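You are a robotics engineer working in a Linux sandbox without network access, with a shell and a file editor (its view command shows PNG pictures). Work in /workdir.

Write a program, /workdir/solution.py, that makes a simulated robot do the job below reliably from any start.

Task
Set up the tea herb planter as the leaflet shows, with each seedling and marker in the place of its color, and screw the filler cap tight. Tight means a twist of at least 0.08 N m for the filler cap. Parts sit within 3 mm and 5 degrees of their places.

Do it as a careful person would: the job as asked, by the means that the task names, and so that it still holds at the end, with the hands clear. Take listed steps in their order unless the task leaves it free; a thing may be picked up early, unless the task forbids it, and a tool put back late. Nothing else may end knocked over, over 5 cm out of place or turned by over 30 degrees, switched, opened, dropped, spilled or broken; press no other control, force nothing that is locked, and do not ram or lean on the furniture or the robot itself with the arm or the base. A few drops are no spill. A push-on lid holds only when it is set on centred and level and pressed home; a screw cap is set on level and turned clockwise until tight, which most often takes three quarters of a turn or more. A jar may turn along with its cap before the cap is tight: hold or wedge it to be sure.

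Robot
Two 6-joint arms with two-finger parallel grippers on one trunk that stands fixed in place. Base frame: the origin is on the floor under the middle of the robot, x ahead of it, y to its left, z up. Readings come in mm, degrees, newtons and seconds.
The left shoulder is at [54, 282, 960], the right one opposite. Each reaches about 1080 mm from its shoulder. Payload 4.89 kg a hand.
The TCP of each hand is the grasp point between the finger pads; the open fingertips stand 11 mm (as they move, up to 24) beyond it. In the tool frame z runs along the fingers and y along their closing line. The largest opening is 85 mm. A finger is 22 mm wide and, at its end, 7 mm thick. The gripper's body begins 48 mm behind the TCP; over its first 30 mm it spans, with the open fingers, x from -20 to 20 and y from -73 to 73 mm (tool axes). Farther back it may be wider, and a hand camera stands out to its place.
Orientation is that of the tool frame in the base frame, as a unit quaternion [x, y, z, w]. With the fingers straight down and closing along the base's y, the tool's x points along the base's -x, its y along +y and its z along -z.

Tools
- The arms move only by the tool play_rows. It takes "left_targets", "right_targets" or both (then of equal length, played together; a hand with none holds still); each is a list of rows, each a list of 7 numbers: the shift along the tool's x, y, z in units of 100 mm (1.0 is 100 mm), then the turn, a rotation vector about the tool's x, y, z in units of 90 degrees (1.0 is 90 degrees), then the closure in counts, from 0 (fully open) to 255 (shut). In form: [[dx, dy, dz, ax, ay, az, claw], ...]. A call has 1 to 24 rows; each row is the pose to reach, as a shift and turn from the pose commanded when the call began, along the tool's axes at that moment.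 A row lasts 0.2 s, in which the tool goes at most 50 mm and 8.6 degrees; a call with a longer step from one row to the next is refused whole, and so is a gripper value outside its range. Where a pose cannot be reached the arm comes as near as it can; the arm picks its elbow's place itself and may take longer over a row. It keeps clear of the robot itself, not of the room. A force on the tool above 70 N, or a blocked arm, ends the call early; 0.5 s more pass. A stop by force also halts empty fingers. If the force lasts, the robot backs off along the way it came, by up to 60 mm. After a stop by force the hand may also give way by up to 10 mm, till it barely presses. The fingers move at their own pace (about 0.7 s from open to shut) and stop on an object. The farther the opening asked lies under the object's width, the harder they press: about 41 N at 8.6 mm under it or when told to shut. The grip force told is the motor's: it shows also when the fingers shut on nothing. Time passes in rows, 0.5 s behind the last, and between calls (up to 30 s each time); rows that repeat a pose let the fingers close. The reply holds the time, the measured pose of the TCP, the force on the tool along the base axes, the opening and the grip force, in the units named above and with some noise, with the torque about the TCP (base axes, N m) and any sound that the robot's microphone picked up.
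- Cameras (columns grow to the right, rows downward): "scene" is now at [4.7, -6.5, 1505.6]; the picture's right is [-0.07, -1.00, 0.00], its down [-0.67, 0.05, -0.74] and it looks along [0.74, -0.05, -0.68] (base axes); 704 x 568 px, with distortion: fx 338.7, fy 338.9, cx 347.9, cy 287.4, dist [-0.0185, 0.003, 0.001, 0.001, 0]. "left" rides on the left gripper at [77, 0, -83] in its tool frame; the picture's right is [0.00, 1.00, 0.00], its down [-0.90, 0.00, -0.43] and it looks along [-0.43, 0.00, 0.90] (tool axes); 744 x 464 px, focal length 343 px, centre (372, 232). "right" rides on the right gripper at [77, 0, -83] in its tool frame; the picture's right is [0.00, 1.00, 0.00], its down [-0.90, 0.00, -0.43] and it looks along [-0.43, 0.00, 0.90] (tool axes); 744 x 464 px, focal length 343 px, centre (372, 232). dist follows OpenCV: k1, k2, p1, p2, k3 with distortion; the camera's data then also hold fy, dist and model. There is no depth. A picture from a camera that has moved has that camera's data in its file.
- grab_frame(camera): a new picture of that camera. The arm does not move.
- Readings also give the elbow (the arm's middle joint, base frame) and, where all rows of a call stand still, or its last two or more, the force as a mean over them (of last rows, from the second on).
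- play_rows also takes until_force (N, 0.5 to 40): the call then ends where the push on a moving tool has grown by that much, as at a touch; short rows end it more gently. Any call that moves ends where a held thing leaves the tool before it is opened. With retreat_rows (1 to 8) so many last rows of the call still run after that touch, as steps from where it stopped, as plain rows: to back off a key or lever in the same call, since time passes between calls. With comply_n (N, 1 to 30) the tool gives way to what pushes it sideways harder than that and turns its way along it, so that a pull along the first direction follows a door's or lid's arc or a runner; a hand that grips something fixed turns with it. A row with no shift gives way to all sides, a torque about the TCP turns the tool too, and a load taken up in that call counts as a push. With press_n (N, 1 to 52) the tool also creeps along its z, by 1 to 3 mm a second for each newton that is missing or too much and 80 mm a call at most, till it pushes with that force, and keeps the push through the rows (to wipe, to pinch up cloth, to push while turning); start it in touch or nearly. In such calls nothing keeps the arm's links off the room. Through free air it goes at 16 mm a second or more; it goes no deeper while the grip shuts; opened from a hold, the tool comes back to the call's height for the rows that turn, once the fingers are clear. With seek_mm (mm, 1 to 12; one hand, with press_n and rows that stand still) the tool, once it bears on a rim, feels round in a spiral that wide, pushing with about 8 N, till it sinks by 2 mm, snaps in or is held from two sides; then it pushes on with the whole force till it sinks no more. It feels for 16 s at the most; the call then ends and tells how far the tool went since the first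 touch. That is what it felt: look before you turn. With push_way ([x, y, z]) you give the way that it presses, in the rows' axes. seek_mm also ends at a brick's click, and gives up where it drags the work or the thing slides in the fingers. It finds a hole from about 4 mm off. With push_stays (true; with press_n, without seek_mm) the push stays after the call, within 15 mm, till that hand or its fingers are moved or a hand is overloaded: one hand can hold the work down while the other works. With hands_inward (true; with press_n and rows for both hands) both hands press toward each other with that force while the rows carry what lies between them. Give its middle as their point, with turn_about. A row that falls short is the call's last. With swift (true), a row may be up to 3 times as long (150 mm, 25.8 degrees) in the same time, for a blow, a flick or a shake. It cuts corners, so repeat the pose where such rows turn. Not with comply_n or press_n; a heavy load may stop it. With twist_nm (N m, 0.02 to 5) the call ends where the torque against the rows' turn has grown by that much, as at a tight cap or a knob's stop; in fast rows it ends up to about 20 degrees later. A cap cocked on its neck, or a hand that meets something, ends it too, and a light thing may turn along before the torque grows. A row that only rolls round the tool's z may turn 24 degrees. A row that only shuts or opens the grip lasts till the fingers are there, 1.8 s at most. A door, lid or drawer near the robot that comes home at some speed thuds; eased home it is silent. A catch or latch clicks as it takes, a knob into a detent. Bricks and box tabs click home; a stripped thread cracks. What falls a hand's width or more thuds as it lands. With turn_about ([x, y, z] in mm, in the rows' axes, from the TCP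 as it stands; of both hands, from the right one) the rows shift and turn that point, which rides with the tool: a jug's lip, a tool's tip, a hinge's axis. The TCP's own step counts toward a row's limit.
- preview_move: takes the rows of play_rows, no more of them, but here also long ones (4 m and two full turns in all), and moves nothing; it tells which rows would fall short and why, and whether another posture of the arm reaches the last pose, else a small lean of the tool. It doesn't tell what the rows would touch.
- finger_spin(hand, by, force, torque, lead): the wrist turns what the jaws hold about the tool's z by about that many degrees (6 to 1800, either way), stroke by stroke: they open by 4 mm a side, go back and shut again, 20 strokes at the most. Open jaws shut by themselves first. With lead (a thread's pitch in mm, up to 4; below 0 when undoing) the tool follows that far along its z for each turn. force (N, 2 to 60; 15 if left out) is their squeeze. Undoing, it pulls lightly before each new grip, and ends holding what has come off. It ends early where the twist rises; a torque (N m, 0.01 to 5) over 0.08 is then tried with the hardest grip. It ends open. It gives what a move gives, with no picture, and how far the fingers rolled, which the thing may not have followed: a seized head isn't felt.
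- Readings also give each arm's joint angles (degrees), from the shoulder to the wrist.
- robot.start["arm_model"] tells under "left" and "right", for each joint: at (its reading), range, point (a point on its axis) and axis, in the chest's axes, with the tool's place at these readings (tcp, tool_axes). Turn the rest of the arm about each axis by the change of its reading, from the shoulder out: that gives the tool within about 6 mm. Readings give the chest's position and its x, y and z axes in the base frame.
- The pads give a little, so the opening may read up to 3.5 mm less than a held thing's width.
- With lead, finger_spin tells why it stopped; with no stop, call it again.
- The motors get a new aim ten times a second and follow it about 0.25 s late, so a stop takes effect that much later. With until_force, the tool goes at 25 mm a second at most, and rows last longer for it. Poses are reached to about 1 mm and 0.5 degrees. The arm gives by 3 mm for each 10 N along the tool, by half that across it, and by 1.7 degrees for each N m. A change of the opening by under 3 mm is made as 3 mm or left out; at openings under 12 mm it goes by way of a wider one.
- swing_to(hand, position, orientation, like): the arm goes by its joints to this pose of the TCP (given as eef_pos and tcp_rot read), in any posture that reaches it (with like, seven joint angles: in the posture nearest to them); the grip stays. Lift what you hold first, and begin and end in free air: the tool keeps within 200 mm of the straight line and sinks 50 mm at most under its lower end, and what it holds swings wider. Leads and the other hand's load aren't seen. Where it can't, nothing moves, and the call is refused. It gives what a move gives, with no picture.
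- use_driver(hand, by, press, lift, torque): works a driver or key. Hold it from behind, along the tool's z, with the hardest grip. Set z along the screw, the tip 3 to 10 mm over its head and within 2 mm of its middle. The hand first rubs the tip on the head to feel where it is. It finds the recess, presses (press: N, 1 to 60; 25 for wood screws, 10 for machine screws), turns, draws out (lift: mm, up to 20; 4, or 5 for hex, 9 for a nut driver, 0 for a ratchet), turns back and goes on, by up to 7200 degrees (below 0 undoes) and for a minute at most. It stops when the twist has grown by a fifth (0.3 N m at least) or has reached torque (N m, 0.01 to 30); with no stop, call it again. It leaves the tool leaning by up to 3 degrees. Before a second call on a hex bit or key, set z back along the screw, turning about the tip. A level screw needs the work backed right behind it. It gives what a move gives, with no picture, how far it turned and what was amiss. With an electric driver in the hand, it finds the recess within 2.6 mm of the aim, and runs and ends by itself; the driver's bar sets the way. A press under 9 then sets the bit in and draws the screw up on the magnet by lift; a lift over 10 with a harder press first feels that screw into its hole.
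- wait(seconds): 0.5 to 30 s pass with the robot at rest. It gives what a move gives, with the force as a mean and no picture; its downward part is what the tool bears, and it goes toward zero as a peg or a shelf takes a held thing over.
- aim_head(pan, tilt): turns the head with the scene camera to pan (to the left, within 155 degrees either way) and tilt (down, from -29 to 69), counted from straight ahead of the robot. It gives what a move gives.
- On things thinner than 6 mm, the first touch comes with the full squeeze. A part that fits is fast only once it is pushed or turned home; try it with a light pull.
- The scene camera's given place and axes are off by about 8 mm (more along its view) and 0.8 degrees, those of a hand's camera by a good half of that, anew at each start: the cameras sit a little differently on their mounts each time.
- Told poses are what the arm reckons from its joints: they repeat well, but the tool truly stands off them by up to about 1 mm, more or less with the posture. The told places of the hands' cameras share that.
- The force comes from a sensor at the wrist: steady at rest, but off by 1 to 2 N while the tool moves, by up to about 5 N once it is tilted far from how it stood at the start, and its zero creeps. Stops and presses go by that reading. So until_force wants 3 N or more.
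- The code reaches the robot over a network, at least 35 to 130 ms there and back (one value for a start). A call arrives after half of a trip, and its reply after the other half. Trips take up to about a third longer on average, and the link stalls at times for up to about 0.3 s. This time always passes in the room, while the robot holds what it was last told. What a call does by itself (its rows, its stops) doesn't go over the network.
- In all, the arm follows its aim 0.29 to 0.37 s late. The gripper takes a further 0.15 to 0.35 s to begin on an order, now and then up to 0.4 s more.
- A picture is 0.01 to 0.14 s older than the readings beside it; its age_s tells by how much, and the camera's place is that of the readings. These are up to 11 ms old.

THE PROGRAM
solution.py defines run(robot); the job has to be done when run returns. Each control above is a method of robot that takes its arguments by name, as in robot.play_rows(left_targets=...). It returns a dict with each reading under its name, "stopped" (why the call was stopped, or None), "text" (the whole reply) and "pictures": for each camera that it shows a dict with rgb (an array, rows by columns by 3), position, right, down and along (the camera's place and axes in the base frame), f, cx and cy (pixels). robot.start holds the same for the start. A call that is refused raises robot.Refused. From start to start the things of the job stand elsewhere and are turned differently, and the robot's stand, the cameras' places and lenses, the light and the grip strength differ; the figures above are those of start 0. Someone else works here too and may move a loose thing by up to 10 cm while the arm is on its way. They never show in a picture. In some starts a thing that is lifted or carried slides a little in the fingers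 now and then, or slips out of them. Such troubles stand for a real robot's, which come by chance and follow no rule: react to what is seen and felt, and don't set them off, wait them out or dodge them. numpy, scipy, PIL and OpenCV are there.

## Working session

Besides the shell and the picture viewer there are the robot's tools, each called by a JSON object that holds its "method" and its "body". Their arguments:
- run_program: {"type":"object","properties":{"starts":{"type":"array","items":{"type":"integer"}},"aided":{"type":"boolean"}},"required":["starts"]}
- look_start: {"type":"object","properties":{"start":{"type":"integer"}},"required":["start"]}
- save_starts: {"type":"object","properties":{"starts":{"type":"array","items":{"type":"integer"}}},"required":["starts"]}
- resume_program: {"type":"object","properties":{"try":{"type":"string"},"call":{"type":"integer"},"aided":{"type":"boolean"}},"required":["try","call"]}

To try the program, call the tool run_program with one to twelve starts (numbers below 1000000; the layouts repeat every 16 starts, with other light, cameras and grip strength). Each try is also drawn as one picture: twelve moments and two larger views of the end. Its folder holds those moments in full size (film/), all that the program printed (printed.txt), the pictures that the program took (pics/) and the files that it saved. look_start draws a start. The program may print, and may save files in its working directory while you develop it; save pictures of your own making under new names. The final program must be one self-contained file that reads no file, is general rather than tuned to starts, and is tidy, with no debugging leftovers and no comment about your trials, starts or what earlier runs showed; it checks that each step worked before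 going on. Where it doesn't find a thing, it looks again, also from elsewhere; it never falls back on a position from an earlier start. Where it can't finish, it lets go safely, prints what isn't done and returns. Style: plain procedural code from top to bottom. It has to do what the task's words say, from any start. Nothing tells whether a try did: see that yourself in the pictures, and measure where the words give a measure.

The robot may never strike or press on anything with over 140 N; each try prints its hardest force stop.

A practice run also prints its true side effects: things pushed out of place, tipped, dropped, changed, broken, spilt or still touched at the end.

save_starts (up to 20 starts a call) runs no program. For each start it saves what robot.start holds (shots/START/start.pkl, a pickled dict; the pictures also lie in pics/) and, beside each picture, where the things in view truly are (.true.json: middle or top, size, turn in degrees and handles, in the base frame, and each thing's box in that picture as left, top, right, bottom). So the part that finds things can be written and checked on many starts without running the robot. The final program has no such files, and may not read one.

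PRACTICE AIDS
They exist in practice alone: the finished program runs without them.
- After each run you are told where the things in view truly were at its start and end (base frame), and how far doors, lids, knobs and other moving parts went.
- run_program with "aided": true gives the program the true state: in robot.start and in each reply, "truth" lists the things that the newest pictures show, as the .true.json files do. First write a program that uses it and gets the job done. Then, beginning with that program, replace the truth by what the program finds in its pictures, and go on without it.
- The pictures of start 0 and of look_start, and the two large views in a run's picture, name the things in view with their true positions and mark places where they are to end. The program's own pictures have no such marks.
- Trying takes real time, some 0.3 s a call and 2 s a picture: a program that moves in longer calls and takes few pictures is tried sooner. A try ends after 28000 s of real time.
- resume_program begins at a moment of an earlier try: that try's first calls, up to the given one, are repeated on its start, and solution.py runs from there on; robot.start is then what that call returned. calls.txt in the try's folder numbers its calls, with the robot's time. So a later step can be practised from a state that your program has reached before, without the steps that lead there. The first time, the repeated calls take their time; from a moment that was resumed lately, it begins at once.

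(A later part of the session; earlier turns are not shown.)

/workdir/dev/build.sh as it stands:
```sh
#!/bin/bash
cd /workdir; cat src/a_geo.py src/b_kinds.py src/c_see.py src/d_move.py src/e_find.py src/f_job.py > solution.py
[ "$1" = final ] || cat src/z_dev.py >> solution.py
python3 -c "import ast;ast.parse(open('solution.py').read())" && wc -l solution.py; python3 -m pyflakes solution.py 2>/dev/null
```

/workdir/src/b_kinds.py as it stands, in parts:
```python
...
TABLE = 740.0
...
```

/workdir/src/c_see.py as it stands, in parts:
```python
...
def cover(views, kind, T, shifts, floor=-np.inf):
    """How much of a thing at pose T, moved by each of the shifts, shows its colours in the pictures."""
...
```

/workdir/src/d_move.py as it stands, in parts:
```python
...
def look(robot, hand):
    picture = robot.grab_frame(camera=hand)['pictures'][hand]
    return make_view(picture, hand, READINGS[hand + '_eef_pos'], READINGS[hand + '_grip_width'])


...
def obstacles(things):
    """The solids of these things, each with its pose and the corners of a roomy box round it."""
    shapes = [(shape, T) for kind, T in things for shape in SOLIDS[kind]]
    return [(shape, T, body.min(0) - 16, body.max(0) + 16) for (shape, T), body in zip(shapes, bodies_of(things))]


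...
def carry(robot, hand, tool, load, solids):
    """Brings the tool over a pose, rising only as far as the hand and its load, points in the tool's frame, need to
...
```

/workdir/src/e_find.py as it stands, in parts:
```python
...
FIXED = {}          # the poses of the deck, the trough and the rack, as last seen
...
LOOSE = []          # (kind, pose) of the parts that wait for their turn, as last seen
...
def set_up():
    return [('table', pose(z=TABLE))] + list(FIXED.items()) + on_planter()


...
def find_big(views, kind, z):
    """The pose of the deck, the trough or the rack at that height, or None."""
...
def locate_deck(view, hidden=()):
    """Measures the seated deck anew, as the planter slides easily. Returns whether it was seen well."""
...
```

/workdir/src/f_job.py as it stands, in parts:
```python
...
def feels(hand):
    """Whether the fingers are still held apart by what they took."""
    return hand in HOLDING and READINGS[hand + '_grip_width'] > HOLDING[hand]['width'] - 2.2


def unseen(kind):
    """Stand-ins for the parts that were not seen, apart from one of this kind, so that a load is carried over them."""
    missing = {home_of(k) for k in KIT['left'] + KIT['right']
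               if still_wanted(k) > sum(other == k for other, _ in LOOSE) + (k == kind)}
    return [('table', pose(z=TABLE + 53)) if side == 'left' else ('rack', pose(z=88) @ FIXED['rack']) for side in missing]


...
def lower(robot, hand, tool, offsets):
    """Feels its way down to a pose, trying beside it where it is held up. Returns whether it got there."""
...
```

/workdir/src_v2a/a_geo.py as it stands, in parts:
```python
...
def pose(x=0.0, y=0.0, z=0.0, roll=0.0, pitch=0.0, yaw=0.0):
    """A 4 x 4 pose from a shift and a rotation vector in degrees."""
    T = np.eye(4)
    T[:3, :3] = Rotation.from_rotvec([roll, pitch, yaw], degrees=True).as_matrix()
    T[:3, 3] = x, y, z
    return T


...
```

```bash
cd /workdir; cat src/e_find.py
```

```text
# ---------------------------------------------------------------- finding things

FIXED = {}          # the poses of the deck, the trough and the rack, as last seen
PLACED = []         # (kind, pose on the deck) of the parts that are in their places
LOOSE = []          # (kind, pose) of the parts that wait for their turn, as last seen
BIG = ['deck', 'trough', 'rack']
KIT = {'left': ['strainer', 'cap'] + ['pot', 'dome'] * 4,        # the parts on the table, and those in the rack
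       'right': [herb + part for part in (' seedling', ' marker') for herb in HERBS] + ['gauge']}
OTHER = {'left': 'right', 'right': 'left'}
LOOKOUTS = {        # x, y, z, yaw and lean of the tool
    'left': [(740, 220, 1040, 0, 0), (860, 280, 1000, 0, 14), (800, 420, 1030, 0, 5), (900, 160, 1000, 0, 25)],
    'right': [(790, -350, 1030, 0, 0), (860, -410, 1000, 0, 5), (740, -220, 1040, 0, 0), (900, -280, 1000, 0, 25)],
}


def look_from(robot, hand, x, y, z, yaw, lean):
    if tool_pose(hand)[2, 3] < CLEAR:
        move(robot, hand, at_height(tool_pose(hand), CLEAR + 30), step=25)
    OPENING[hand] = 85
    travel(robot, hand, drawn_in(hand, pose(x, y, z) @ fingers_down(yaw, lean)))
    return look(robot, hand)


def on_planter():
    return [(kind, FIXED['deck'] @ seat) for kind, seat in PLACED]


def set_up():
    return [('table', pose(z=TABLE))] + list(FIXED.items()) + on_planter()


def home_of(kind):
    return 'left' if kind in KIT['left'] else 'right'


def still_wanted(kind):
    return (KIT['left'] + KIT['right']).count(kind) - sum(k == kind for k, _ in PLACED)


def middle_of(kind, T):
    return put(T, SHAPES[kind][0][0].mean(0))


def on_table(points):
    return (abs(points[..., 0] - 905) < 245) & (abs(points[..., 1] + 30) < 590)


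def ground(point):
    """The height of the table, the rack or the planter under a point."""
    column = np.linspace([*point[:2], TABLE], [*point[:2], CLEAR], 297)
    inside = [~away_from(shape, put(inv(T), column)).any(1) for kind, T in set_up() for shape in SOLIDS[kind]]
    return column[np.any(inside, 0), 2].max()


def floor_of(kind, T):
    """The height under which a part is hidden in whatever holds it."""
    return -np.inf if kind in BIG + ['dome', 'cap'] else ground(middle_of(kind, T)) - 1


def refit(views, kind, T, reach=12):
    """Lays a thing's outline on the pictures once more, letting it shift along the table."""
    slack = [20, 20, 0, 0, 0, 5] if kind in BIG else [5, 5, 0, 0, 0, 0]
    return fit(views, kind, T, slack, pose(*T[:3, 3]), reach, floor_of(kind, T))


def find_parts(views, hand, near=None):
    """The parts in view that stand as they came, on the table for the left hand or in the rack for the right one."""
    xs, ys = ((640, 1140), (-640, 560)) if near is None else near[:2, 3:] + [-130, 130]
    rest, floor, found = pose(z=TABLE), -np.inf, []
    if hand == 'right':
        xs, ys = FIXED['rack'][:2, 3:] + [-130, 130]
        rest, floor = pose(z=TABLE + 5, yaw=yaw_of(FIXED['rack'])), TABLE + 23
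    views = [behind(view, bodies_of(on_planter())) for view in views]
    for kind in filter(still_wanted, dict.fromkeys(KIT[hand])):
        fits = [refit(views, kind, guess, 8) for guess in search(views, kind, rest, xs, ys, floor=floor)]
        best = []
        for T, share in sorted(fits, key=lambda f: -f[1]):
            if share > 0.55 and all(norm(T[:3, 3] - other[:3, 3]) > 15 for other in best):
                best.append(T)
        found += [(kind, T) for T in best[:still_wanted(kind)]]
    return found


def find_big(views, kind, z):
    """The pose of the deck, the trough or the rack at that height, or None."""
    guesses = search(views, kind, pose(z=z), (640, 1140), (-640, 560), range(-60, 61, 4), 4)
    fits = [refit(views, kind, guess) for guess in guesses[:3]]
    if kind in FIXED:
        T, share = refit(views, kind, pose(*FIXED[kind][:2, 3], z, yaw=yaw_of(FIXED[kind])), 6)
        fits.append((T, share + 0.1 * (share > 0.5)))
    T, share = max(fits + [(None, 0.55)], key=lambda f: f[1])
    return T


def locate_big(robot, hand, kind, z):
    """Looks for the deck, the trough or the rack from one place after another."""
    for spot in ([] if kind == 'rack' else [(830, 150 * SIDE[hand], 1000, 0, 14)]) + LOOKOUTS[hand]:
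        T = find_big([behind(look_from(robot, hand, *spot), bodies_of(on_planter()) if kind == 'rack' else [])], kind, z)
        if T is not None:
            FIXED[kind] = T
            return
    raise Trouble(f'the {kind} is nowhere to be seen')


def survey(robot, hand, wanted):
    """Looks over the hand's side of the table, from more places as long as the wanted kind isn't seen."""
    park(robot, OTHER[hand])
    views = [look_from(robot, hand, *LOOKOUTS[hand][0])]
    for spot in LOOKOUTS[hand][1:]:
        views = [views[-1], look_from(robot, hand, *spot)]
        rack = find_big(views, 'rack', TABLE) if hand == 'right' else None
        if rack is not None:
            FIXED['rack'] = rack
        LOOSE[:] = [(kind, T) for kind, T in LOOSE if kind not in KIT[hand]] + find_parts(views, hand)
        if any(kind == wanted for kind, _ in LOOSE):
            return


def study_deck(robot, hand):
    """Looks at the lying deck from several sides, which tells how the hand's camera sits."""
    park(robot, OTHER[hand])
    side = SIDE[hand]
    for y, z in ((180, 1040), (60, 1060), (260, 1060)):
        views = [look_from(robot, hand, 740, side * y - 60, z, 0, 0)]
        guesses = search(views, 'deck', pose(z=TABLE + 16), (640, 1000), (-300, 200), range(-60, 61, 4), 4)
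        if guesses:
            deck = refit(views, 'deck', guesses[0])[0]
            for x, y, z, yaw, lean in ((0, 190, 140, 0, 0), (30, 90, 140, 80, 0), (10, 10, 140, 20, -15),
                                       (0, -70, 150, 0, 20), (30, 50, 145, -110, 0)):
                views.append(look_from(robot, hand, *put(deck, [x, side * y, z + 25]), side * yaw, lean))
            FIXED['deck'], miss = calibrate(hand, views, deck)
            if miss < 0.5:
                return
    raise Trouble(f'the {hand} hand does not see the deck well')


def locate_deck(view, hidden=()):
    """Measures the seated deck anew, as the planter slides easily. Returns whether it was seen well."""
    view = behind(view, bodies_of(on_planter() + list(hidden)), 6)
    T, share = fit([view], 'deck', pose(*FIXED['deck'][:2, 3], TABLE + 80, yaw=yaw_of(FIXED['deck'])),
                   [8, 8, 0.5, 0.05, 0.05, 2], reach=12)
    if share > 0.6:
        FIXED['deck'], FIXED['trough'] = T, T @ pose(z=-80)
    return share > 0.6


# ---------------------------------------------------------------- finding a part that has gone astray

def look_round(robot, hand, point):
    """Three pictures of a place, from different sides."""
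    park(robot, OTHER[hand])
    z = max(point[2] + 120, CLEAR + 30)
    back = 0.55 * (z + 83 - point[2]) - 77
    return [look_from(robot, hand, *put(pose(*point[:2], z, yaw=yaw), [-back, 0, 0]), yaw, 0) for yaw in (0, -110, 110)]


def find_fallen_deck(robot):
    """Finds the deck wherever it has got to: on the table, on the trough or leaning against it."""
    for x, y in (FIXED['deck'][:2, 3], (780, -200), (780, 100)):
        views = look_round(robot, 'right', np.array([x, y, TABLE + 100]))
        fits = [(None, 0.6)]
        for z, tilts in ((16, [0]), (50, [-30, 30]), (85, [0, -15, 15])):
            for guess in search(views, 'deck', pose(z=TABLE + z), (600, 1100), (-400, 300), range(-60, 61, 4), 4)[:1]:
                for tilt in tilts:
                    T = guess @ pose(pitch=tilt)
                    for reach in (24, 12):
                        T, share = fit(views, 'deck', T, [20, 20, 20, 5, 15, 5], reach=reach)
                    fits.append((T, share))
        T, _ = max(fits, key=lambda f: f[1])
        if T is not None:
            FIXED['deck'] = T
            return
    raise Trouble('the deck is nowhere to be seen')


def colour_spots(views, kind, point):
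    """The places round a point where the pictures agree on a part's colour, best first."""
    colour = SHAPES[kind][0][1]
    alike = [(k, T) for k, T in on_planter() + LOOSE if SHAPES[k][0][1] in {colour, LOOKS_LIKE.get(colour)}]
    grid = np.stack(np.meshgrid(np.arange(-240, 241, 6.0) + point[0], np.arange(-240, 241, 6.0) + point[1],
                                np.arange(TABLE + 3, CLEAR, 6), indexing='ij'), -1)
    like, seen = 0, 0.5
    for view in views:
        view, eye = behind(view, bodies_of(alike)), view['eye'][:3, 3]
        uv = project(view, grid.reshape(-1, *grid.shape[2:]))
        backdrop = on_table(eye + (grid - eye) * (TABLE - eye[2]) / (grid[..., 2:] - eye[2])).reshape(uv.shape[:2])
        like = like + backdrop * sample(likeness(view, colour) * view['free'], uv)
        seen = seen + backdrop * sample(view['free'], uv)
    score = gaussian_filter((like / seen).reshape(grid.shape[:3]) ** 2, 1.3)
    points, score = grid[score > 0.02], score[score > 0.02]
    gap = np.min([norm(away_from(shape, put(inv(T), points)), axis=1) for shape, T, _, _ in obstacles(set_up())], 0)
    score *= (gap > 0) * (gap < 40)
    spots = []
    while len(spots) < 4 and score.any():
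        distance = norm(points - points[score.argmax()], axis=1)
        spots.append(np.average(points, 0, score ** 2 * (distance < 30)))
        score[distance < 50] = 0
    return spots


def in_the_clear(view, point):
    """The view without the known things that stand between the camera and a point."""
    front = []
    for shape, T, _, _ in obstacles(set_up()[1:] + LOOSE):
        here, eye = put(inv(T), [point, view['eye'][:3, 3]])
        step = away_from(shape, here)
        if (eye - here + step) @ step < 0:
            front.append(put(T, skin(shape)))
    return behind(view, front, 2)


def resting(kind, T, z):
    """The pose, raised or lowered till the part touches that height."""
    return pose(z=z - min(put(T, points)[:, 2].min() for points, _, _ in SHAPES[kind])) @ T


def is_bare(point, radius):
    """Whether nothing known stands on the table round a point."""
    disc = np.vstack([lathe((r, TABLE + 10), at=point) for r in np.linspace(5, radius, 5)])
    return gaps(disc, obstacles(set_up()[1:] + LOOSE)).min() > 5


def any_pose(views, kind, point):
    """The pose in which a part near a point fits the pictures best, and how well it does. On the bare table it
    can only lie level; among other things it may lean at any tilt, or be sunk in a hole."""
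    views = [in_the_clear(view, point) for view in views]
    name = kind.split()[-1]
    middle = np.vstack([points for points, colour, _ in SHAPES[kind] if colour == SHAPES[kind][0][1]]).mean(0)
    shifts = np.stack(np.meshgrid(*[np.linspace(-12, 12, 5)] * 3), -1).reshape(-1, 3)
    tilts = [(tilt, True) for tilt in RESTS[name]]
    if not is_bare(point, 45):
        tilts += [(tilt, False) for tilt in range(0, 181, 30)]
    fits = []
    for tilt, level in tilts:
        guesses = []
        for yaw in range(0, 360, 20 if tilt % 180 else 360):
            for roll in range(0, 180, 30 if name == 'marker' and not level else 180):
                T = pose(*point, yaw=yaw) @ pose(pitch=tilt) @ pose(yaw=roll) @ pose(*-middle)
                T, steps = (resting(kind, T, ground(point)), shifts[2::5]) if level else (T, shifts)
                shares = cover(views, kind, T, steps)
                guesses.append((shares.max(), pose(*steps[shares.argmax()]) @ T))
        for _, T in sorted(guesses, key=lambda guess: -guess[0])[:9 if level else 3]:
            slack = [10, 10, 0, 0, 0, 20] if level else [10, 10, 10, 20, 20, 20] if tilt else [10, 10, 10, 0, 0, 20]
            for reach in (12, 6):
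                T, share = fit(views, kind, T, slack, pose(*put(T, middle)), reach, floor_of(kind, T))
            share *= cover(views, kind, T, np.zeros((1, 3)), floor_of(kind, T))[0] ** (0.1 if name == 'dome' else 0.5)
            sunk = resting(kind, T, TABLE)[2, 3] > T[2, 3] + 4
            fits.append((T, share * (0.5 if sunk else 1 if level or not tilt else 0.9)))
    T, share = max(fits, key=lambda f: f[1])
    if name != 'marker':
        T = pose(*T[:3, 3], yaw=np.degrees(np.arctan2(T[1, 2], T[0, 2]))) @ pose(pitch=tilt_of(T))
    return T, share


def hunt(robot, hand, kind, points):
    """Finds a part that has fallen or been moved, however it lies: first round these points, then all over the table."""
    elsewhere = [('left', (790, 250)), ('right', (790, -350)), ('right', (760, -60)), ('left', (960, 120)),
                 ('right', (960, -250)), ('left', (900, 430))]
    places = [(hand, point[:2]) for point in points] + sorted(elsewhere, key=lambda place: place[0] != hand)
    tried, best = [], (0, None, None)
    for (hand, place), enough in zip(places, np.linspace(0.68, 0.45, len(places))):
        place = np.r_[place, ground(place) + 15]
        wide = look_round(robot, hand, place)
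        fits = [(*any_pose(wide, kind, spot), spot) for spot in colour_spots(wide, kind, place)]
        for T, share, spot in sorted(fits, key=lambda f: -f[1])[:2]:
            if norm(spot - place) > 45:
                if any(norm(spot - other) < 25 for other in tried):
                    continue
                tried.append(spot)
                close = look_round(robot, hand, spot)
                spot = min(colour_spots(close, kind, spot) + [spot + 20], key=lambda near: norm(near - spot))
                T, share = any_pose(close, kind, spot)
            best = max(best, (share, hand, T), key=lambda found: found[0])
            if best[0] > enough:
                return best[1:]
        if best[0] > enough:
            return best[1:]
    raise Trouble(f'the {kind} is nowhere to be seen')
```

```bash
cd /workdir; cat src/f_job.py src/z_dev.py
```

```text
# ---------------------------------------------------------------- taking and setting down

HOLDING = {}         # the grip of each hand that has something in it
NUDGES = [(0, 0), (1.3, 0), (-1.3, 0), (0, 1.3), (0, -1.3), (2.6, 0), (-2.6, 0)]


def grip_pose(grip, lean):
    """The tool's pose in the frame of the thing that it holds."""
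    c, s = np.cos(np.radians(lean)), np.sin(np.radians(lean))
    pad = pose(-np.sign(s) * max(0, 8 * abs(s) + 11 * c - grip['beyond']), 0, 8 * c + 11 * abs(s))
    return grip['at'] @ pad @ fingers_down(0, lean) @ pose(z=8 - tip_depth(grip['width']))


def plan_move(hand, kind, T, goals=()):
    """The best way for a hand to take a thing at T and to bring it to one of the goals, or None."""
    name = kind.split()[-1]
    turns = [pose(yaw=yaw) for yaw in ([0] if name in BIG + ['marker'] else range(-180, 180, 15))]
    starts, ends = [T @ turn for turn in turns], [goal @ turn for goal in goals for turn in turns]
    solids = obstacles([(k, U) for k, U in set_up() + LOOSE if k != kind or k not in BIG])
    limit, plan = BLOCKED, None
    for grip in GRIPS[name]:
        for lean in grip['leans']:
            grasp, left = grip_pose(grip, lean), limit - grip['cost']
            cost, start = best_pose(hand, starts, grasp, grip['wide'], solids, left)
            if start is not None:
                more, goal = best_pose(hand, ends, grasp, grip['loose'], solids, left - cost) if goals else (0, start)
                if goal is not None:
                    limit = grip['cost'] + cost + more
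                    plan = {'hand': hand, 'kind': kind, 'grip': grip, 'grasp': grasp, 'start': start, 'goal': goal}
    return plan


def free_spots(T):
    """Some bare places on the table, the nearest to a pose first."""
    spots = []
    for spot in sorted(((x, y) for x in range(740, 921, 20) for y in range(-520, 481, 20)), key=lambda xy: norm(xy - T[:2, 3])):
        if len(spots) < 8 and all(norm(spot - other[:2, 3]) > 70 for other in spots) and is_bare(spot, 55):
            spots.append(pose(*spot, TABLE))
    return spots


def next_move(hand, kind, T, seat):
    """A part goes to its seat if it can. One that has fallen over is stood up first, or else laid to be taken better."""
    name, upright = kind.split()[-1], tilt_of(T) < 15
    stands = 0 in RESTS[name]
    seats = [FIXED['deck'] @ seat @ pose(yaw=yaw) for yaw in ([0, 180] if name == 'marker' and not upright else [0])]
    lying = [pose(yaw=yaw) @ pose(pitch=-RESTS[name][stands]) @ pose(yaw=side) @ pose(z=-25)
             for yaw in (-30, 30) for side in ([0, 180] if name == 'marker' else [0])]
    stages = ['seat', 'lay'] if not stands else ['seat', 'stand', 'lay'] if upright else ['stand', 'lay']
    for stage in stages:
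        goals = seats if stage == 'seat' else free_spots(T)
        if stage == 'lay':
            goals = [resting(kind, spot @ way_round, TABLE) for spot in goals for way_round in lying]
        for hand in (hand, OTHER[hand]):
            plan = plan_move(hand, kind, T, goals)
            if plan is not None:
                return dict(plan, to_seat=stage == 'seat')
    raise Trouble(f'there is no way to take the {kind} where it is')


def take(robot, plan):
    """Grips a thing if it is still where it was. Returns its pose in the tool's frame, or None."""
    hand, kind, grip, grasp = plan['hand'], plan['kind'], plan['grip'], plan['grasp']
    if tool_pose(hand)[2, 3] < CLEAR:
        move(robot, hand, at_height(tool_pose(hand), CLEAR + 30), step=25)
    set_fingers(robot, hand, grip['wide'])
    travel(robot, hand, pose(z=55) @ plan['start'] @ grasp)
    view = look(robot, hand)
    T, share = refit([view], kind, plan['start'], 8)
    if share < 0.5:
        return None
    home = hand if kind in BIG else home_of(kind)
    LOOSE.extend([(k, U) for k, U in find_parts([view], home, T)
                  if all(norm(U[:2, 3] - V[:2, 3]) > 12 for _, V in LOOSE) and norm(U[:3, 3] - middle_of(kind, T)) > 55])
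    tool = T @ grasp
    if gaps(hand_points(hand, tool, grip['wide']), obstacles(LOOSE)).min() < 0.5:
        return None
    settle(robot, hand, pose(*55 * ([0, 0, 1] - tool[2, 1] * tool[:3, 1])) @ tool)
    if not move(robot, hand, tool, step=5, until_force=4):
        HOLDING[hand] = grip
        if -2.2 < set_fingers(robot, hand, grip['hold']) - grip['width'] < 3:
            held = inv(tool_pose(hand)) @ T
            return pose(y=-(held @ grip['at'])[1, 3]) @ held
    let_go(robot, hand, grip['wide'])
    return None


def let_go(robot, hand, width):
    set_fingers(robot, hand, width)
    HOLDING.pop(hand, None)
    move(robot, hand, pose(z=60) @ tool_pose(hand), step=12)


def feels(hand):
    """Whether the fingers are still held apart by what they took."""
    return hand in HOLDING and READINGS[hand + '_grip_width'] > HOLDING[hand]['width'] - 2.2


def unseen(kind):
    """Stand-ins for the parts that were not seen, apart from one of this kind, so that a load is carried over them."""
    missing = {home_of(k) for k in KIT['left'] + KIT['right']
               if still_wanted(k) > sum(other == k for other, _ in LOOSE) + (k == kind)}
    return [('table', pose(z=TABLE + 53)) if side == 'left' else ('rack', pose(z=88) @ FIXED['rack']) for side in missing]


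def bring(robot, plan, held):
    """Carries a part over its goal, and measures the deck there. Returns the goal, or None if the part was lost."""
    hand, kind, goal = plan['hand'], plan['kind'], plan['goal']
    load = np.vstack(bodies_of([(kind, held)]))
    for _ in range(4):
        stopped = carry(robot, hand, goal @ inv(held), load, obstacles(set_up() + LOOSE + unseen(kind)))
        view = look(robot, hand)
        T = view['tool'] @ held
        if not feels(hand) or ('seedling' in kind and cover([view], kind, T, np.zeros((1, 3)), T[2, 3] + 49)[0] < 0.25):
            return None
        if not stopped and (not plan['to_seat'] or view['tool'][2, 2] > -0.5):     # a level hand sees the deck badly
            return goal
        if not stopped:
            before = FIXED['deck']
            moved = None if locate_deck(view, [(kind, T)]) else find_big([view], 'deck', TABLE + 80)
            if moved is not None:
                FIXED['deck'], FIXED['trough'] = moved, moved @ pose(z=-80)
            goal = FIXED['deck'] @ inv(before) @ goal
            if norm((goal - T)[:2, 3]) < 6:
                return goal
    return None


def lower(robot, hand, tool, offsets):
    """Feels its way down to a pose, trying beside it where it is held up. Returns whether it got there."""
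    above = tool_pose(hand)[2, 3]
    for dx, dy in offsets:
        goal = pose(dx, dy, HOLDING[hand]['short']) @ tool
        move(robot, hand, at_height(tool_pose(hand), above), step=10)
        settle(robot, hand, at_height(goal, above))
        stopped = move(robot, hand, goal, step=2, until_force=4)
        if LOST in stopped or not feels(hand) or tool_pose(hand)[2, 3] < goal[2, 3] + 8:
            if stopped:         # nothing is let go under pressure
                move(robot, hand, pose(z=2.5) @ tool_pose(hand))
            return True
    return False


def sits(view, kind, T):
    """Whether the picture shows a part at that pose. A dome shows its outline faintly, but it veils its black pot."""
    seen, share = refit([view], kind, T, 6)
    if kind == 'dome':
        return share > 0.35 and cover([view], 'pot', T @ pose(z=-42.5), np.zeros((1, 3)), T[2, 3] + 2)[0] < 0.07
    return share > 0.5 and norm((seen - T)[:3, 3]) < 2.6


def place(robot, kind, seat):
    """Brings one part of a kind to its seat on the deck, and goes after it if it is moved or falls on the way."""
    hand = home_of(kind)
    survey(robot, hand, kind)
    ways = [(norm((FIXED['deck'] @ seat - T)[:2, 3]), n) for n, (k, T) in enumerate(LOOSE) if k == kind]
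    if ways:
        T = LOOSE.pop(min(ways)[1])[1]
    else:
        hand, T = hunt(robot, hand, kind, [])
    for _ in range(10):
        if norm((FIXED['deck'] @ seat - T)[:3, 3]) < 2.6 and tilt_of(T) < 6:
            break
        plan = next_move(hand, kind, T, seat)
        hand = plan['hand']
        park(robot, OTHER[hand])
        held = take(robot, plan)
        if held is not None:
            goal = bring(robot, plan, held)
            down = goal is not None and lower(robot, hand, goal @ inv(held), NUDGES if plan['to_seat'] else NUDGES[:1])
            if goal is not None and plan['to_seat'] and not down:
                if bring(robot, dict(plan, goal=plan['start'], to_seat=False), held) is not None:
                    lower(robot, hand, plan['start'] @ inv(held), NUDGES)
            T = tool_pose(hand) @ held
            let_go(robot, hand, plan['grip']['loose'])
            if down and plan['to_seat'] and sits(look(robot, hand), kind, goal):
                break
        hand, T = hunt(robot, hand, kind, [middle_of(kind, T), middle_of(kind, plan['start'])])
    else:
        raise Trouble(f'the {kind} does not get into its place')
    PLACED.append((kind, seat))


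# ---------------------------------------------------------------- the steps

def slide_path(start, end):
    """Poses of the trough on its way between the other things."""
    points = np.vstack(bodies_of(LOOSE + [('rack', FIXED['rack'])]))[:, :2]
    path = []
    for k in np.linspace(0, 1, 11)[1:]:
        x, y = start[:2, 3] + k * (end[:2, 3] - start[:2, 3])
        yaw = yaw_of(start) + min(1, 1.5 * k) * (yaw_of(end) - yaw_of(start))
        choices = []
        for dy in range(-40, 41, 4):
            for turn in (0, -3, 3, -6, 6):
                T = pose(x, y + dy, TABLE, yaw=yaw + turn)
                gap = (abs((points - T[:2, 3]) @ T[:2, :2]) - [65, 180]).max(1).min()
                jump = norm((put(T, [-63, 150, 0]) - put((path or [start])[-1], [-63, 150, 0]))[1:])
                choices.append((max(0, 14 - gap) ** 2 + abs(dy) / 10 + abs(turn) / 2 + jump / 8, len(choices), T))
        path.append(min(choices)[2])
    return path


def make_room_for_handle(robot):
    """Draws the deck forward by its handle's ends, where the trough stands too near for a grip on its faces."""
    tool = FIXED['deck'] @ pose(51, 0, 6 + tip_depth(70)) @ fingers_down(0)
    set_fingers(robot, 'right', 85)
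    travel(robot, 'right', pose(z=50) @ tool)
    if not move(robot, 'right', tool, step=5, until_force=4):
        set_fingers(robot, 'right', 66)
        move(robot, 'right', pose(-18) @ tool, step=5)
        FIXED['deck'] = pose(-18) @ FIXED['deck']
    let_go(robot, 'right', 85)


def grab(robot, hand, kind):
    """Grips the deck or the trough, following it if it has been moved. Returns its pose in the tool's frame."""
    for _ in range(4):
        plan = plan_move(hand, kind, FIXED[kind])
        if plan is None and kind == 'deck':
            make_room_for_handle(robot)
            plan = plan_move(hand, kind, FIXED[kind])
        held = None if plan is None else take(robot, plan)
        if held is not None:
            return held
        if kind == 'deck':
            find_fallen_deck(robot)
        else:
            locate_big(robot, hand, kind, TABLE)
    raise Trouble(f'the {kind} could not be taken')


def draw_trough(robot, goal):
    """The left hand slides the trough along the table by its wall."""
    held = grab(robot, 'left', 'trough')
    start = tool_pose('left') @ held
    move(robot, 'left', *[at_height(T, start[2, 3]) @ inv(held) for T in slide_path(start, goal)], step=12)
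    FIXED['trough'] = tool_pose('left') @ held
    let_go(robot, 'left', HOLDING['left']['loose'])


def lift_deck(robot, goal):
    """The right hand holds the deck above the trough's goal, a little aside. Returns its pose in the tool's frame."""
    park(robot, 'left')
    held = grab(robot, 'right', 'deck')
    tool = slide_path(FIXED['trough'], goal)[-1] @ pose(0, -65, 80 + 36) @ inv(held)
    move(robot, 'right', at_height(tool_pose('right'), max(tool[2, 3], tool_pose('right')[2, 3] + 25)), tool, step=12)
    FIXED['deck'] = tool_pose('right') @ held
    return held


def seat_deck(robot, held):
    """The right hand lowers the deck onto the trough while the left one watches. Returns whether it sits there."""
    trough = FIXED['trough']
    travel(robot, 'left', trough @ pose(31, 168, 240) @ fingers_down(0, -10))
    move(robot, 'right', trough @ pose(10, -70, 80 + 36) @ inv(held), step=15)
    FIXED['deck'] = tool_pose('right') @ held
    view = behind(look(robot, 'left'), bodies_of([('deck', FIXED['deck'])]), 6)
    trough, share = fit([view], 'trough', trough, [5, 5, 0.5, 0, 0, 2])
    if not feels('right'):
        return False
    if share < 0.5:
        locate_big(robot, 'left', 'trough', TABLE)
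        return False
    goal = trough @ pose(z=80 + 14)
    settle(robot, 'right', goal @ inv(held))
    FIXED['deck'] = fit([look(robot, 'left')], 'deck', goal, [5, 5, 5, 2, 1, 2])[0]
    tool = goal @ inv(FIXED['deck']) @ tool_pose('right')
    for dx, dy in NUDGES:
        settle(robot, 'right', pose(dx, dy) @ tool)
        move(robot, 'right', pose(dx, dy, -15) @ tool, step=1.5, until_force=5)
        down = tool[2, 3] - tool_pose('right')[2, 3] > 11 and feels('right')
        if down or not feels('right'):
            break
    let_go(robot, 'right', HOLDING['right']['loose'])
    FIXED['deck'] = trough @ pose(z=80)
    park(robot, 'right')
    return down and locate_deck(look(robot, 'left'))


def put_deck_on(robot):
    """The trough stands too far off for the work to come: one hand lifts the deck, the other draws the trough
    into its place, and the deck goes on it there."""
    goal = pose(max(FIXED['deck'][0, 3], 765), FIXED['deck'][1, 3], TABLE, yaw=yaw_of(FIXED['deck']))
    held = lift_deck(robot, goal)
    for _ in range(10):
        if not feels('right'):
            HOLDING.pop('right', None)
            find_fallen_deck(robot)
            held = lift_deck(robot, goal)
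        elif FIXED['trough'][0, 3] > goal[0, 3] + 15:
            draw_trough(robot, goal)
        elif seat_deck(robot, held):
            return
    raise Trouble('the deck does not get onto the trough')


def spin_cap(robot):
    """Turns the cap till it is tight. Returns how far it went, or 0 if it did not get tight."""
    turned = 0
    for _ in range(2):
        READINGS.update(robot.finger_spin(hand='right', by=900, force=20, torque=0.16, lead=3))
        turned += abs(READINGS['fingers rolled'])
        if 'torque asked' in (READINGS['stopped'] or ''):
            return turned
    return 0


def screw_cap_tight(robot):
    """The left hand holds the planter down while the right one turns the cap."""
    park(robot, 'right')
    set_fingers(robot, 'left', 0)
    press = FIXED['deck'] @ pose(-18, 102, tip_depth(0)) @ fingers_down(-90)
    travel(robot, 'left', pose(z=4) @ press)
    play(robot, 'left', [tool_pose('left')] * 8, press_n=15, push_stays=True)
    set_fingers(robot, 'right', 58)
    grip = pose(*NECK, 21 + tip_depth(45)) @ fingers_down(0)
    travel(robot, 'right', FIXED['deck'] @ pose(z=70) @ grip)
    locate_deck(look(robot, 'right'))
    settle(robot, 'right', FIXED['deck'] @ pose(z=25) @ grip)
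    move(robot, 'right', FIXED['deck'] @ grip, step=4, until_force=4)
    turned = spin_cap(robot)
    if turned < 270:
        raise Trouble('the cap does not get tight')
    PLACED[-1] = ('cap', pose(*NECK, 4.5))
    let_go(robot, 'right', 58)
    look(robot, 'right')
    park(robot, 'right')


def get_ready(robot):
    """Finds the deck, the trough, the rack and the parts round them, and how the hands' cameras sit."""
    study_deck(robot, 'right')
    locate_big(robot, 'right', 'trough', TABLE)
    locate_big(robot, 'right', 'rack', TABLE)
    survey(robot, 'right', 'gauge')
    study_deck(robot, 'left')
    survey(robot, 'left', 'pot')


def clear_hands(robot):
    """Sets down whatever a hand still holds, and takes both hands away."""
    for hand in ('right', 'left'):
        try:
            if hand in HOLDING:
                move(robot, hand, at_height(tool_pose(hand), TABLE + 40), step=4, until_force=4)
                let_go(robot, hand, HOLDING[hand]['wide'])
            park(robot, hand)
        except (Trouble, robot.Refused) as trouble:
            print(f'The {hand} hand is not clear: {trouble}')


def run(robot):
    READINGS.update(robot.start)
    try:
        get_ready(robot)
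        put_deck_on(robot)
        place(robot, 'strainer', pose(*NECK, -16))
        place(robot, 'cap', pose(*NECK, 9))
        screw_cap_tight(robot)
        for y in ROWS[::-1]:
            place(robot, 'pot', pose(8, y, -40))
        for herb, y in zip(HERBS, ROWS):
            place(robot, herb + ' seedling', pose(8, y, -36))
        for y in ROWS[::-1]:
            place(robot, 'dome', pose(8, y, 2.5))
        for herb, y in zip(HERBS, ROWS):
            place(robot, herb + ' marker', pose(-44, y, -22))
        place(robot, 'gauge', pose(*GAUGE_HOLE, -61.5))
    except (Trouble, robot.Refused) as trouble:
        left_out = [kind for kind in dict.fromkeys(KIT['left'] + KIT['right']) if still_wanted(kind)]
        print(f'Not done: {trouble}. Not in place: {", ".join(left_out)}.')
    clear_hands(robot)


# ================= development hooks =================
import sys, pickle, time, traceback
np.set_printoptions(precision=1, suppress=True, linewidth=160)
DEV = dict(log=[], lines=[], drop={}, rng=np.random.default_rng(), notes=[], t0=0)
def dev(*a):
    DEV['lines'].append(f"{READINGS.get('clock', 0):6.1f} " + ' '.join(str(x) for x in a))
def note(*a):
    dev('NOTE', *a); DEV['notes'].append(f"{READINGS.get('clock', 0):.0f}s " + ' '.join(str(x) for x in a))
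def P6(T): return np.r_[T[:3, 3], turn_of(T)]
def P5(T): return np.r_[T[:3, 3], tilt_of(T), np.degrees(np.arctan2(T[1, 2], T[0, 2]))].round().astype(int)
def short(x):
    if isinstance(x, np.ndarray) and x.shape == (4, 4): return str(P6(x))
    if isinstance(x, (float, np.floating)): return f'{x:.2f}'
    if isinstance(x, (tuple, list)): return '(' + ' '.join(short(y) for y in x[:9]) + ')'
    return str(x)[:60]
def look(robot, hand):
    r = robot.grab_frame(camera=hand); picture = r['pictures'][hand]
    f = sys._getframe(1); names = []; loc = f.f_locals
    while f and f.f_code.co_name != 'run':
        names.append(f.f_code.co_name + (':' + f.f_locals['kind'] if isinstance(f.f_locals.get('kind'), str) else '')); f = f.f_back
    DEV['log'].append(dict(n=len(DEV['log']), tag=[n for n in names if not n.startswith(('look_', 'wrapped', '<'))][0], hand=hand, pic={k: v for k, v in picture.items() if k != 'rgb'},
        read={k: v for k, v in READINGS.items() if k.startswith(hand) or k == 'clock'}, truth=r.get('truth'), mount=MOUNT[hand], held=loc.get('held'), plan=loc.get('plan'), goal=loc.get('goal'),
        fixed=dict(FIXED), placed=list(PLACED), loose=list(LOOSE)))
    dev('look', DEV['log'][-1]['n'], hand, DEV['log'][-1]['tag'], 'w', READINGS[hand + '_grip_width'], 'gf', READINGS[hand + '_grip_force'])
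    return make_view(picture, hand, READINGS[hand + '_eef_pos'], READINGS[hand + '_grip_width'])
def trace(name, show):
    fn = globals()[name]
    def wrapped(*a, **k):
        r = fn(*a, **k)
        s = show(a, k, r)
        if s: dev(name, s)
        return r
    globals()[name] = wrapped
def caller(): return sys._getframe(3).f_code.co_name
trace('play', lambda a, k, r: (r or k) and f"{a[1]} {list(k)} z {READINGS[a[1] + '_eef_pos'][2]} of {a[2][-1][2, 3]:.1f} F {READINGS[a[1] + '_contact_force']} {(r or '')[:60]}")
trace('play', lambda a, k, r: r and LOST in r and note('fell', a[1], READINGS[a[1] + '_eef_pos']))
trace('set_fingers', lambda a, k, r: f"{a[1]} {a[2]} -> {r} gf {READINGS[a[1] + '_grip_force']}")
trace('calibrate', lambda a, k, r: f"{a[0]} {short(r)} {short(MOUNT[a[0]])}")
trace('plan_move', lambda a, k, r: f"{a[0]} {a[1]} at {P5(a[2])} " + ('none' if r is None else f"w{r['grip']['width']} {yaw_and_lean(a[0], r['start'] @ r['grasp'])} -> {P5(r['goal'])} {yaw_and_lean(a[0], r['goal'] @ r['grasp'])}"))
trace('locate_deck', lambda a, k, r: f"{r} {short(FIXED['deck'])}")
trace('take', lambda a, k, r: f"{a[1]['kind']} {short(r)}" if r is not None else note('not taken', a[1]['kind']))
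trace('sits', lambda a, k, r: not r and note('does not sit', a[1]))
trace('lower', lambda a, k, r: not r and note('stuck'))
trace('survey', lambda a, k, r: ' '.join(f"{k[:3]}{k.split()[-1][0]}{T[0,3]:.0f},{T[1,3]:.0f}" for k, T in LOOSE if k in KIT[a[1]]))
trace('refit', lambda a, k, r: caller() in ('take', 'sits') and f"{caller()} {a[1]} share {r[1]:.2f} moved {(r[0] - a[2])[:3, 3]}")
trace('fit', lambda a, k, r: caller() in ('locate_deck', 'seat_deck') and f"{a[1]} share {r[1]:.2f} moved {short(inv(a[2]) @ r[0])}")
trace('cover', lambda a, k, r: caller() == 'bring' and f"{r[0]:.2f}")
trace('colour_spots', lambda a, k, r: short(r))
trace('any_pose', lambda a, k, r: f"{a[1]} point {a[2]} -> {P5(r[0])} {r[1]:.2f}")
trace('hunt', lambda a, k, r: note('found', a[2], P5(r[1])))
trace('spin_cap', lambda a, k, r: f"{r} z {READINGS['right_eef_pos'][2]}")
trace('find_fallen_deck', lambda a, k, r: note('deck at', P6(FIXED['deck'])))
real_carry, real_move = carry, move
def carry(robot, hand, tool, load, solids):
    kind = sys._getframe(1).f_locals['kind']; name = kind.split()[-1]
    if not DEV['drop'].get(name) or DEV.get('dropped') == len(PLACED) or not sys._getframe(1).f_locals['plan']['to_seat']:
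        return real_carry(robot, hand, tool, load, solids)
    DEV['drop'][name] -= 1; DEV['dropped'] = len(PLACED)
    def dropping(robot, hand, *stops, **k):
        globals()['move'] = real_move
        pts = np.array([tool_pose(hand)[:3, 3]] + [T[:3, 3] for T in stops]); s = np.cumsum(norm(np.diff(pts, axis=0), axis=1))
        at = DEV['rng'].uniform(0.15, 1) * s[-1]; n = int(np.searchsorted(s, at))
        end = pose(*(pts[n] - pts[n + 1]) * (s[n] - at) / max(norm(pts[n] - pts[n + 1]), 1e-6)) @ stops[n]
        real_move(robot, hand, *stops[:n], end, **k)
        grip = HOLDING[hand]; OPENING[hand] = grip['width'] + 8
        play(robot, hand, [pose(*np.r_[DEV['rng'].normal(0, 2, 2), 0]) @ end] * 2)
        set_fingers(robot, hand, grip['hold'])
        note('DROP', kind, put(end, load)[load[:, 2].argmax()].round().astype(int))
        return LOST
    globals()['move'] = dropping
    return real_carry(robot, hand, tool, load, solids)
real_run = run
def run(robot):
    t0 = time.process_time()
    try:
        real_run(robot)
    except Exception:
        print(traceback.format_exc()[-900:])
    pickle.dump(DEV['log'], open('log.pkl', 'wb')); open('trace.txt', 'w').write('\n'.join(DEV['lines']) + '\n')
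    print('placed', len(PLACED), 'cpu', round(time.process_time() - t0), '; '.join(DEV['notes']))
```

```bash
cd /workdir; python3 - <<'E'
import re
p='src/f_job.py'; s=open(p).read()
old=s[s.index("    for _ in range(4):\n        stopped = carry("):s.index("def lower(")]
new='''    for _ in range(4):
        if carry(robot, hand, goal @ inv(held), load, obstacles(set_up() + LOOSE + unseen(kind))) or not feels(hand):
            return None
        view = look(robot, hand)
        T = view['tool'] @ held
        if 'seedling' in kind and cover([view], kind, T, np.zeros((1, 3)), T[2, 3] + 49)[0] < 0.25:
            return None
        if not plan['to_seat'] or view['tool'][2, 2] > -0.5:     # a level hand sees the deck badly
            return goal
        before = FIXED['deck']
        moved = None if locate_deck(view, [(kind, T)]) else find_big([view], 'deck', TABLE + 80)
        if moved is not None:
            FIXED['deck'], FIXED['trough'] = moved, moved @ pose(z=-80)
        goal = FIXED['deck'] @ inv(before) @ goal
        if norm((goal - T)[:2, 3]) < 6:
            return goal
    return None


'''
s=s.replace(old,new); open(p,'w').write(s)
E
dev/build.sh; cat dev/t23.py; cat dev/env.py; ls runs | tail -20
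```

```text
1361 solution.py
# t23.py run [kind]: redo the last look-round of each hunt offline and compare with the truth
exec(open('/workdir/dev/env.py').read())
NAMES={'green':'mint','yellow':'chamomile','purple':'lavender','red':'hibiscus'}
def tname(kind): return ' '.join(NAMES.get(w,w) for w in kind.split())
def P5(T): return np.r_[T[:3, 3], tilt_of(T), np.degrees(np.arctan2(T[1, 2], T[0, 2]))].round().astype(int)
H={'pot':26,'dome':23,'cap':13,'strainer':20,'seedling':39,'marker':22,'gauge':52}
ims=[]
for r in sys.argv[1].split(','):
  L=getlog(r); hs=[l for l in L if l['tag'].startswith('hunt') and sys.argv[2] in l['tag']]
  for i in range(0,len(hs),3):
    if len(sys.argv)>3 and str(hs[i]['n']) not in sys.argv[3:]: continue
    kind=hs[i]['tag'][5:]; views=[V(l) for l in hs[i:i+3]]; t0=time.time()
    place=np.mean([put(v['tool'],[0,0,100]) for v in views],0); place[2]=780
    fits=[(*any_pose(views,kind,s),s) for s in colour_spots(views,kind,place)]
    out=[]
    for T,share,s in sorted(fits,key=lambda f:-f[1])[:int(os.environ.get("N",2))]:
        c=put(T,[0,0,H[kind.split()[-1]]]); tr=[t for l in hs[i:i+3] for t in l['truth'] if tname(kind) in t['name']]
        t=min(tr,key=lambda t:norm(t['centre']-c)) if tr else None
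        out.append(f"{share:.2f} {P5(T)} d{norm(s-place):.0f}"+(f" err {norm(t['centre']-c):.0f} t{t['tilt']}" if t else ''))
    print(hs[i]['n'],kind,' | '.join(out),f'{time.time()-t0:.0f}s')
    if len(sys.argv)>3 and fits:
        T=max(fits,key=lambda f:f[1])[0]; ims+=[draw(v,[(kind,T)],2,200,floor_of(kind,T)) for v in views]
if ims: sheet(ims,3)
import sys,pickle,time,warnings,os,glob
for f in ('a_geo','b_kinds','c_see','d_move','e_find','f_job'): exec(open(f'/workdir/src/{f}.py').read())
np.set_printoptions(precision=1,suppress=True,linewidth=180)
def rundir(r): return sorted(glob.glob(f'/workdir/runs/{r}*'))[0] if not os.path.isdir(str(r)) else r
def getlog(run):
    run=rundir(run); L=pickle.load(open(run+'/log.pkl','rb'))
    fs=[f for f in sorted(glob.glob(run+'/pics/*.png'),key=lambda f:int(os.path.basename(f).split('_')[0])) if not os.path.basename(f).startswith('000')][-len(L):]
    for l,f in zip(L,fs): l['file']=f; l['first']=[k for k in L if k['hand']==l['hand']][0]
    return L
def V(l):
    h=l['hand']
    if GAIN.get(h+'run')!=l['first']['file']: GAIN.pop(h,0); GAIN[h+'run']=l['first']['file']; even_out(cv2.imread(l['first']['file'])[:,:,::-1].astype(np.float32),h)
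    MOUNT[h]=l['mount']; rgb=cv2.imread(l['file'])[:,:,::-1].copy(); FIXED.update(l['fixed']); PLACED[:]=l['placed']; LOOSE[:]=l.get('loose',[])
    v=make_view(dict(l['pic'],rgb=rgb),h,l['read'][h+'_eef_pos'],l['read'][h+'_grip_width']); v['raw']=rgb; v['tag']=f"{l['n']} {l['tag']}"; return v
def P6(T): return np.r_[T[:3,3],turn_of(T)]
def draw(view,items=(),s=2,crop=None,floor=-np.inf,mask=False,reach=3):
    im=view['raw'].copy()
    if mask:
        e=cv2.morphologyEx(view['free'],cv2.MORPH_GRADIENT,np.ones((2,2)))>0; im[e]=(0,255,255)
    im=cv2.resize(im,None,fx=s,fy=s,interpolation=cv2.INTER_CUBIC if s>1 else cv2.INTER_AREA)
    for kind,T in items:
        for u,v in (match(view,kind,T,reach,floor)[1]+.5)*s-.5: cv2.circle(im,(int(u*16),int(v*16)),20,(0,255,0),-1,cv2.LINE_AA,4)
        for _,uv,n,_ in outline(view,kind,T,floor):
            for u,v in (uv+.5)*s-.5:
                if abs(u)<1e4 and abs(v)<1e4: cv2.circle(im,(int(u*16),int(v*16)),14,(255,0,0),-1,cv2.LINE_AA,4)
    if crop is not None:
        if np.isscalar(crop):
            c=project(view,put(items[0][1],SHAPES[items[0][0]][0][0].mean(0)[None]))[0]
            im=cv2.getRectSubPix(im,(int(crop*s),int(crop*s)),(float(c[0]*s),float(c[1]*s)))
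        else: im=im[int(crop[1]*s):int(crop[1]*s)+int((crop[3]-crop[1])*s),int(crop[0]*s):int(crop[0]*s)+int((crop[2]-crop[0])*s)].copy()
    cv2.putText(im,view.get('tag',''),(4,14),0,0.5,(255,255,0),1)
    return im
def sheet(ims,cols):
    ims=list(ims)
    while len(ims)%cols: ims.append(np.zeros_like(ims[0]))
    cv2.imwrite('/workdir/v/a.png',np.vstack([np.hstack(ims[i:i+cols]) for i in range(0,len(ims),cols)])[:,:,::-1])
027_start15
027_start2
027_start3
027_start8
028_start0
028_start10
028_start11
028_start12
028_start14
028_start15
028_start2
028_start7
029_start0
030_start0
031_start0
032_start0
033_start17
033_start19
033_start22
033_start24
```

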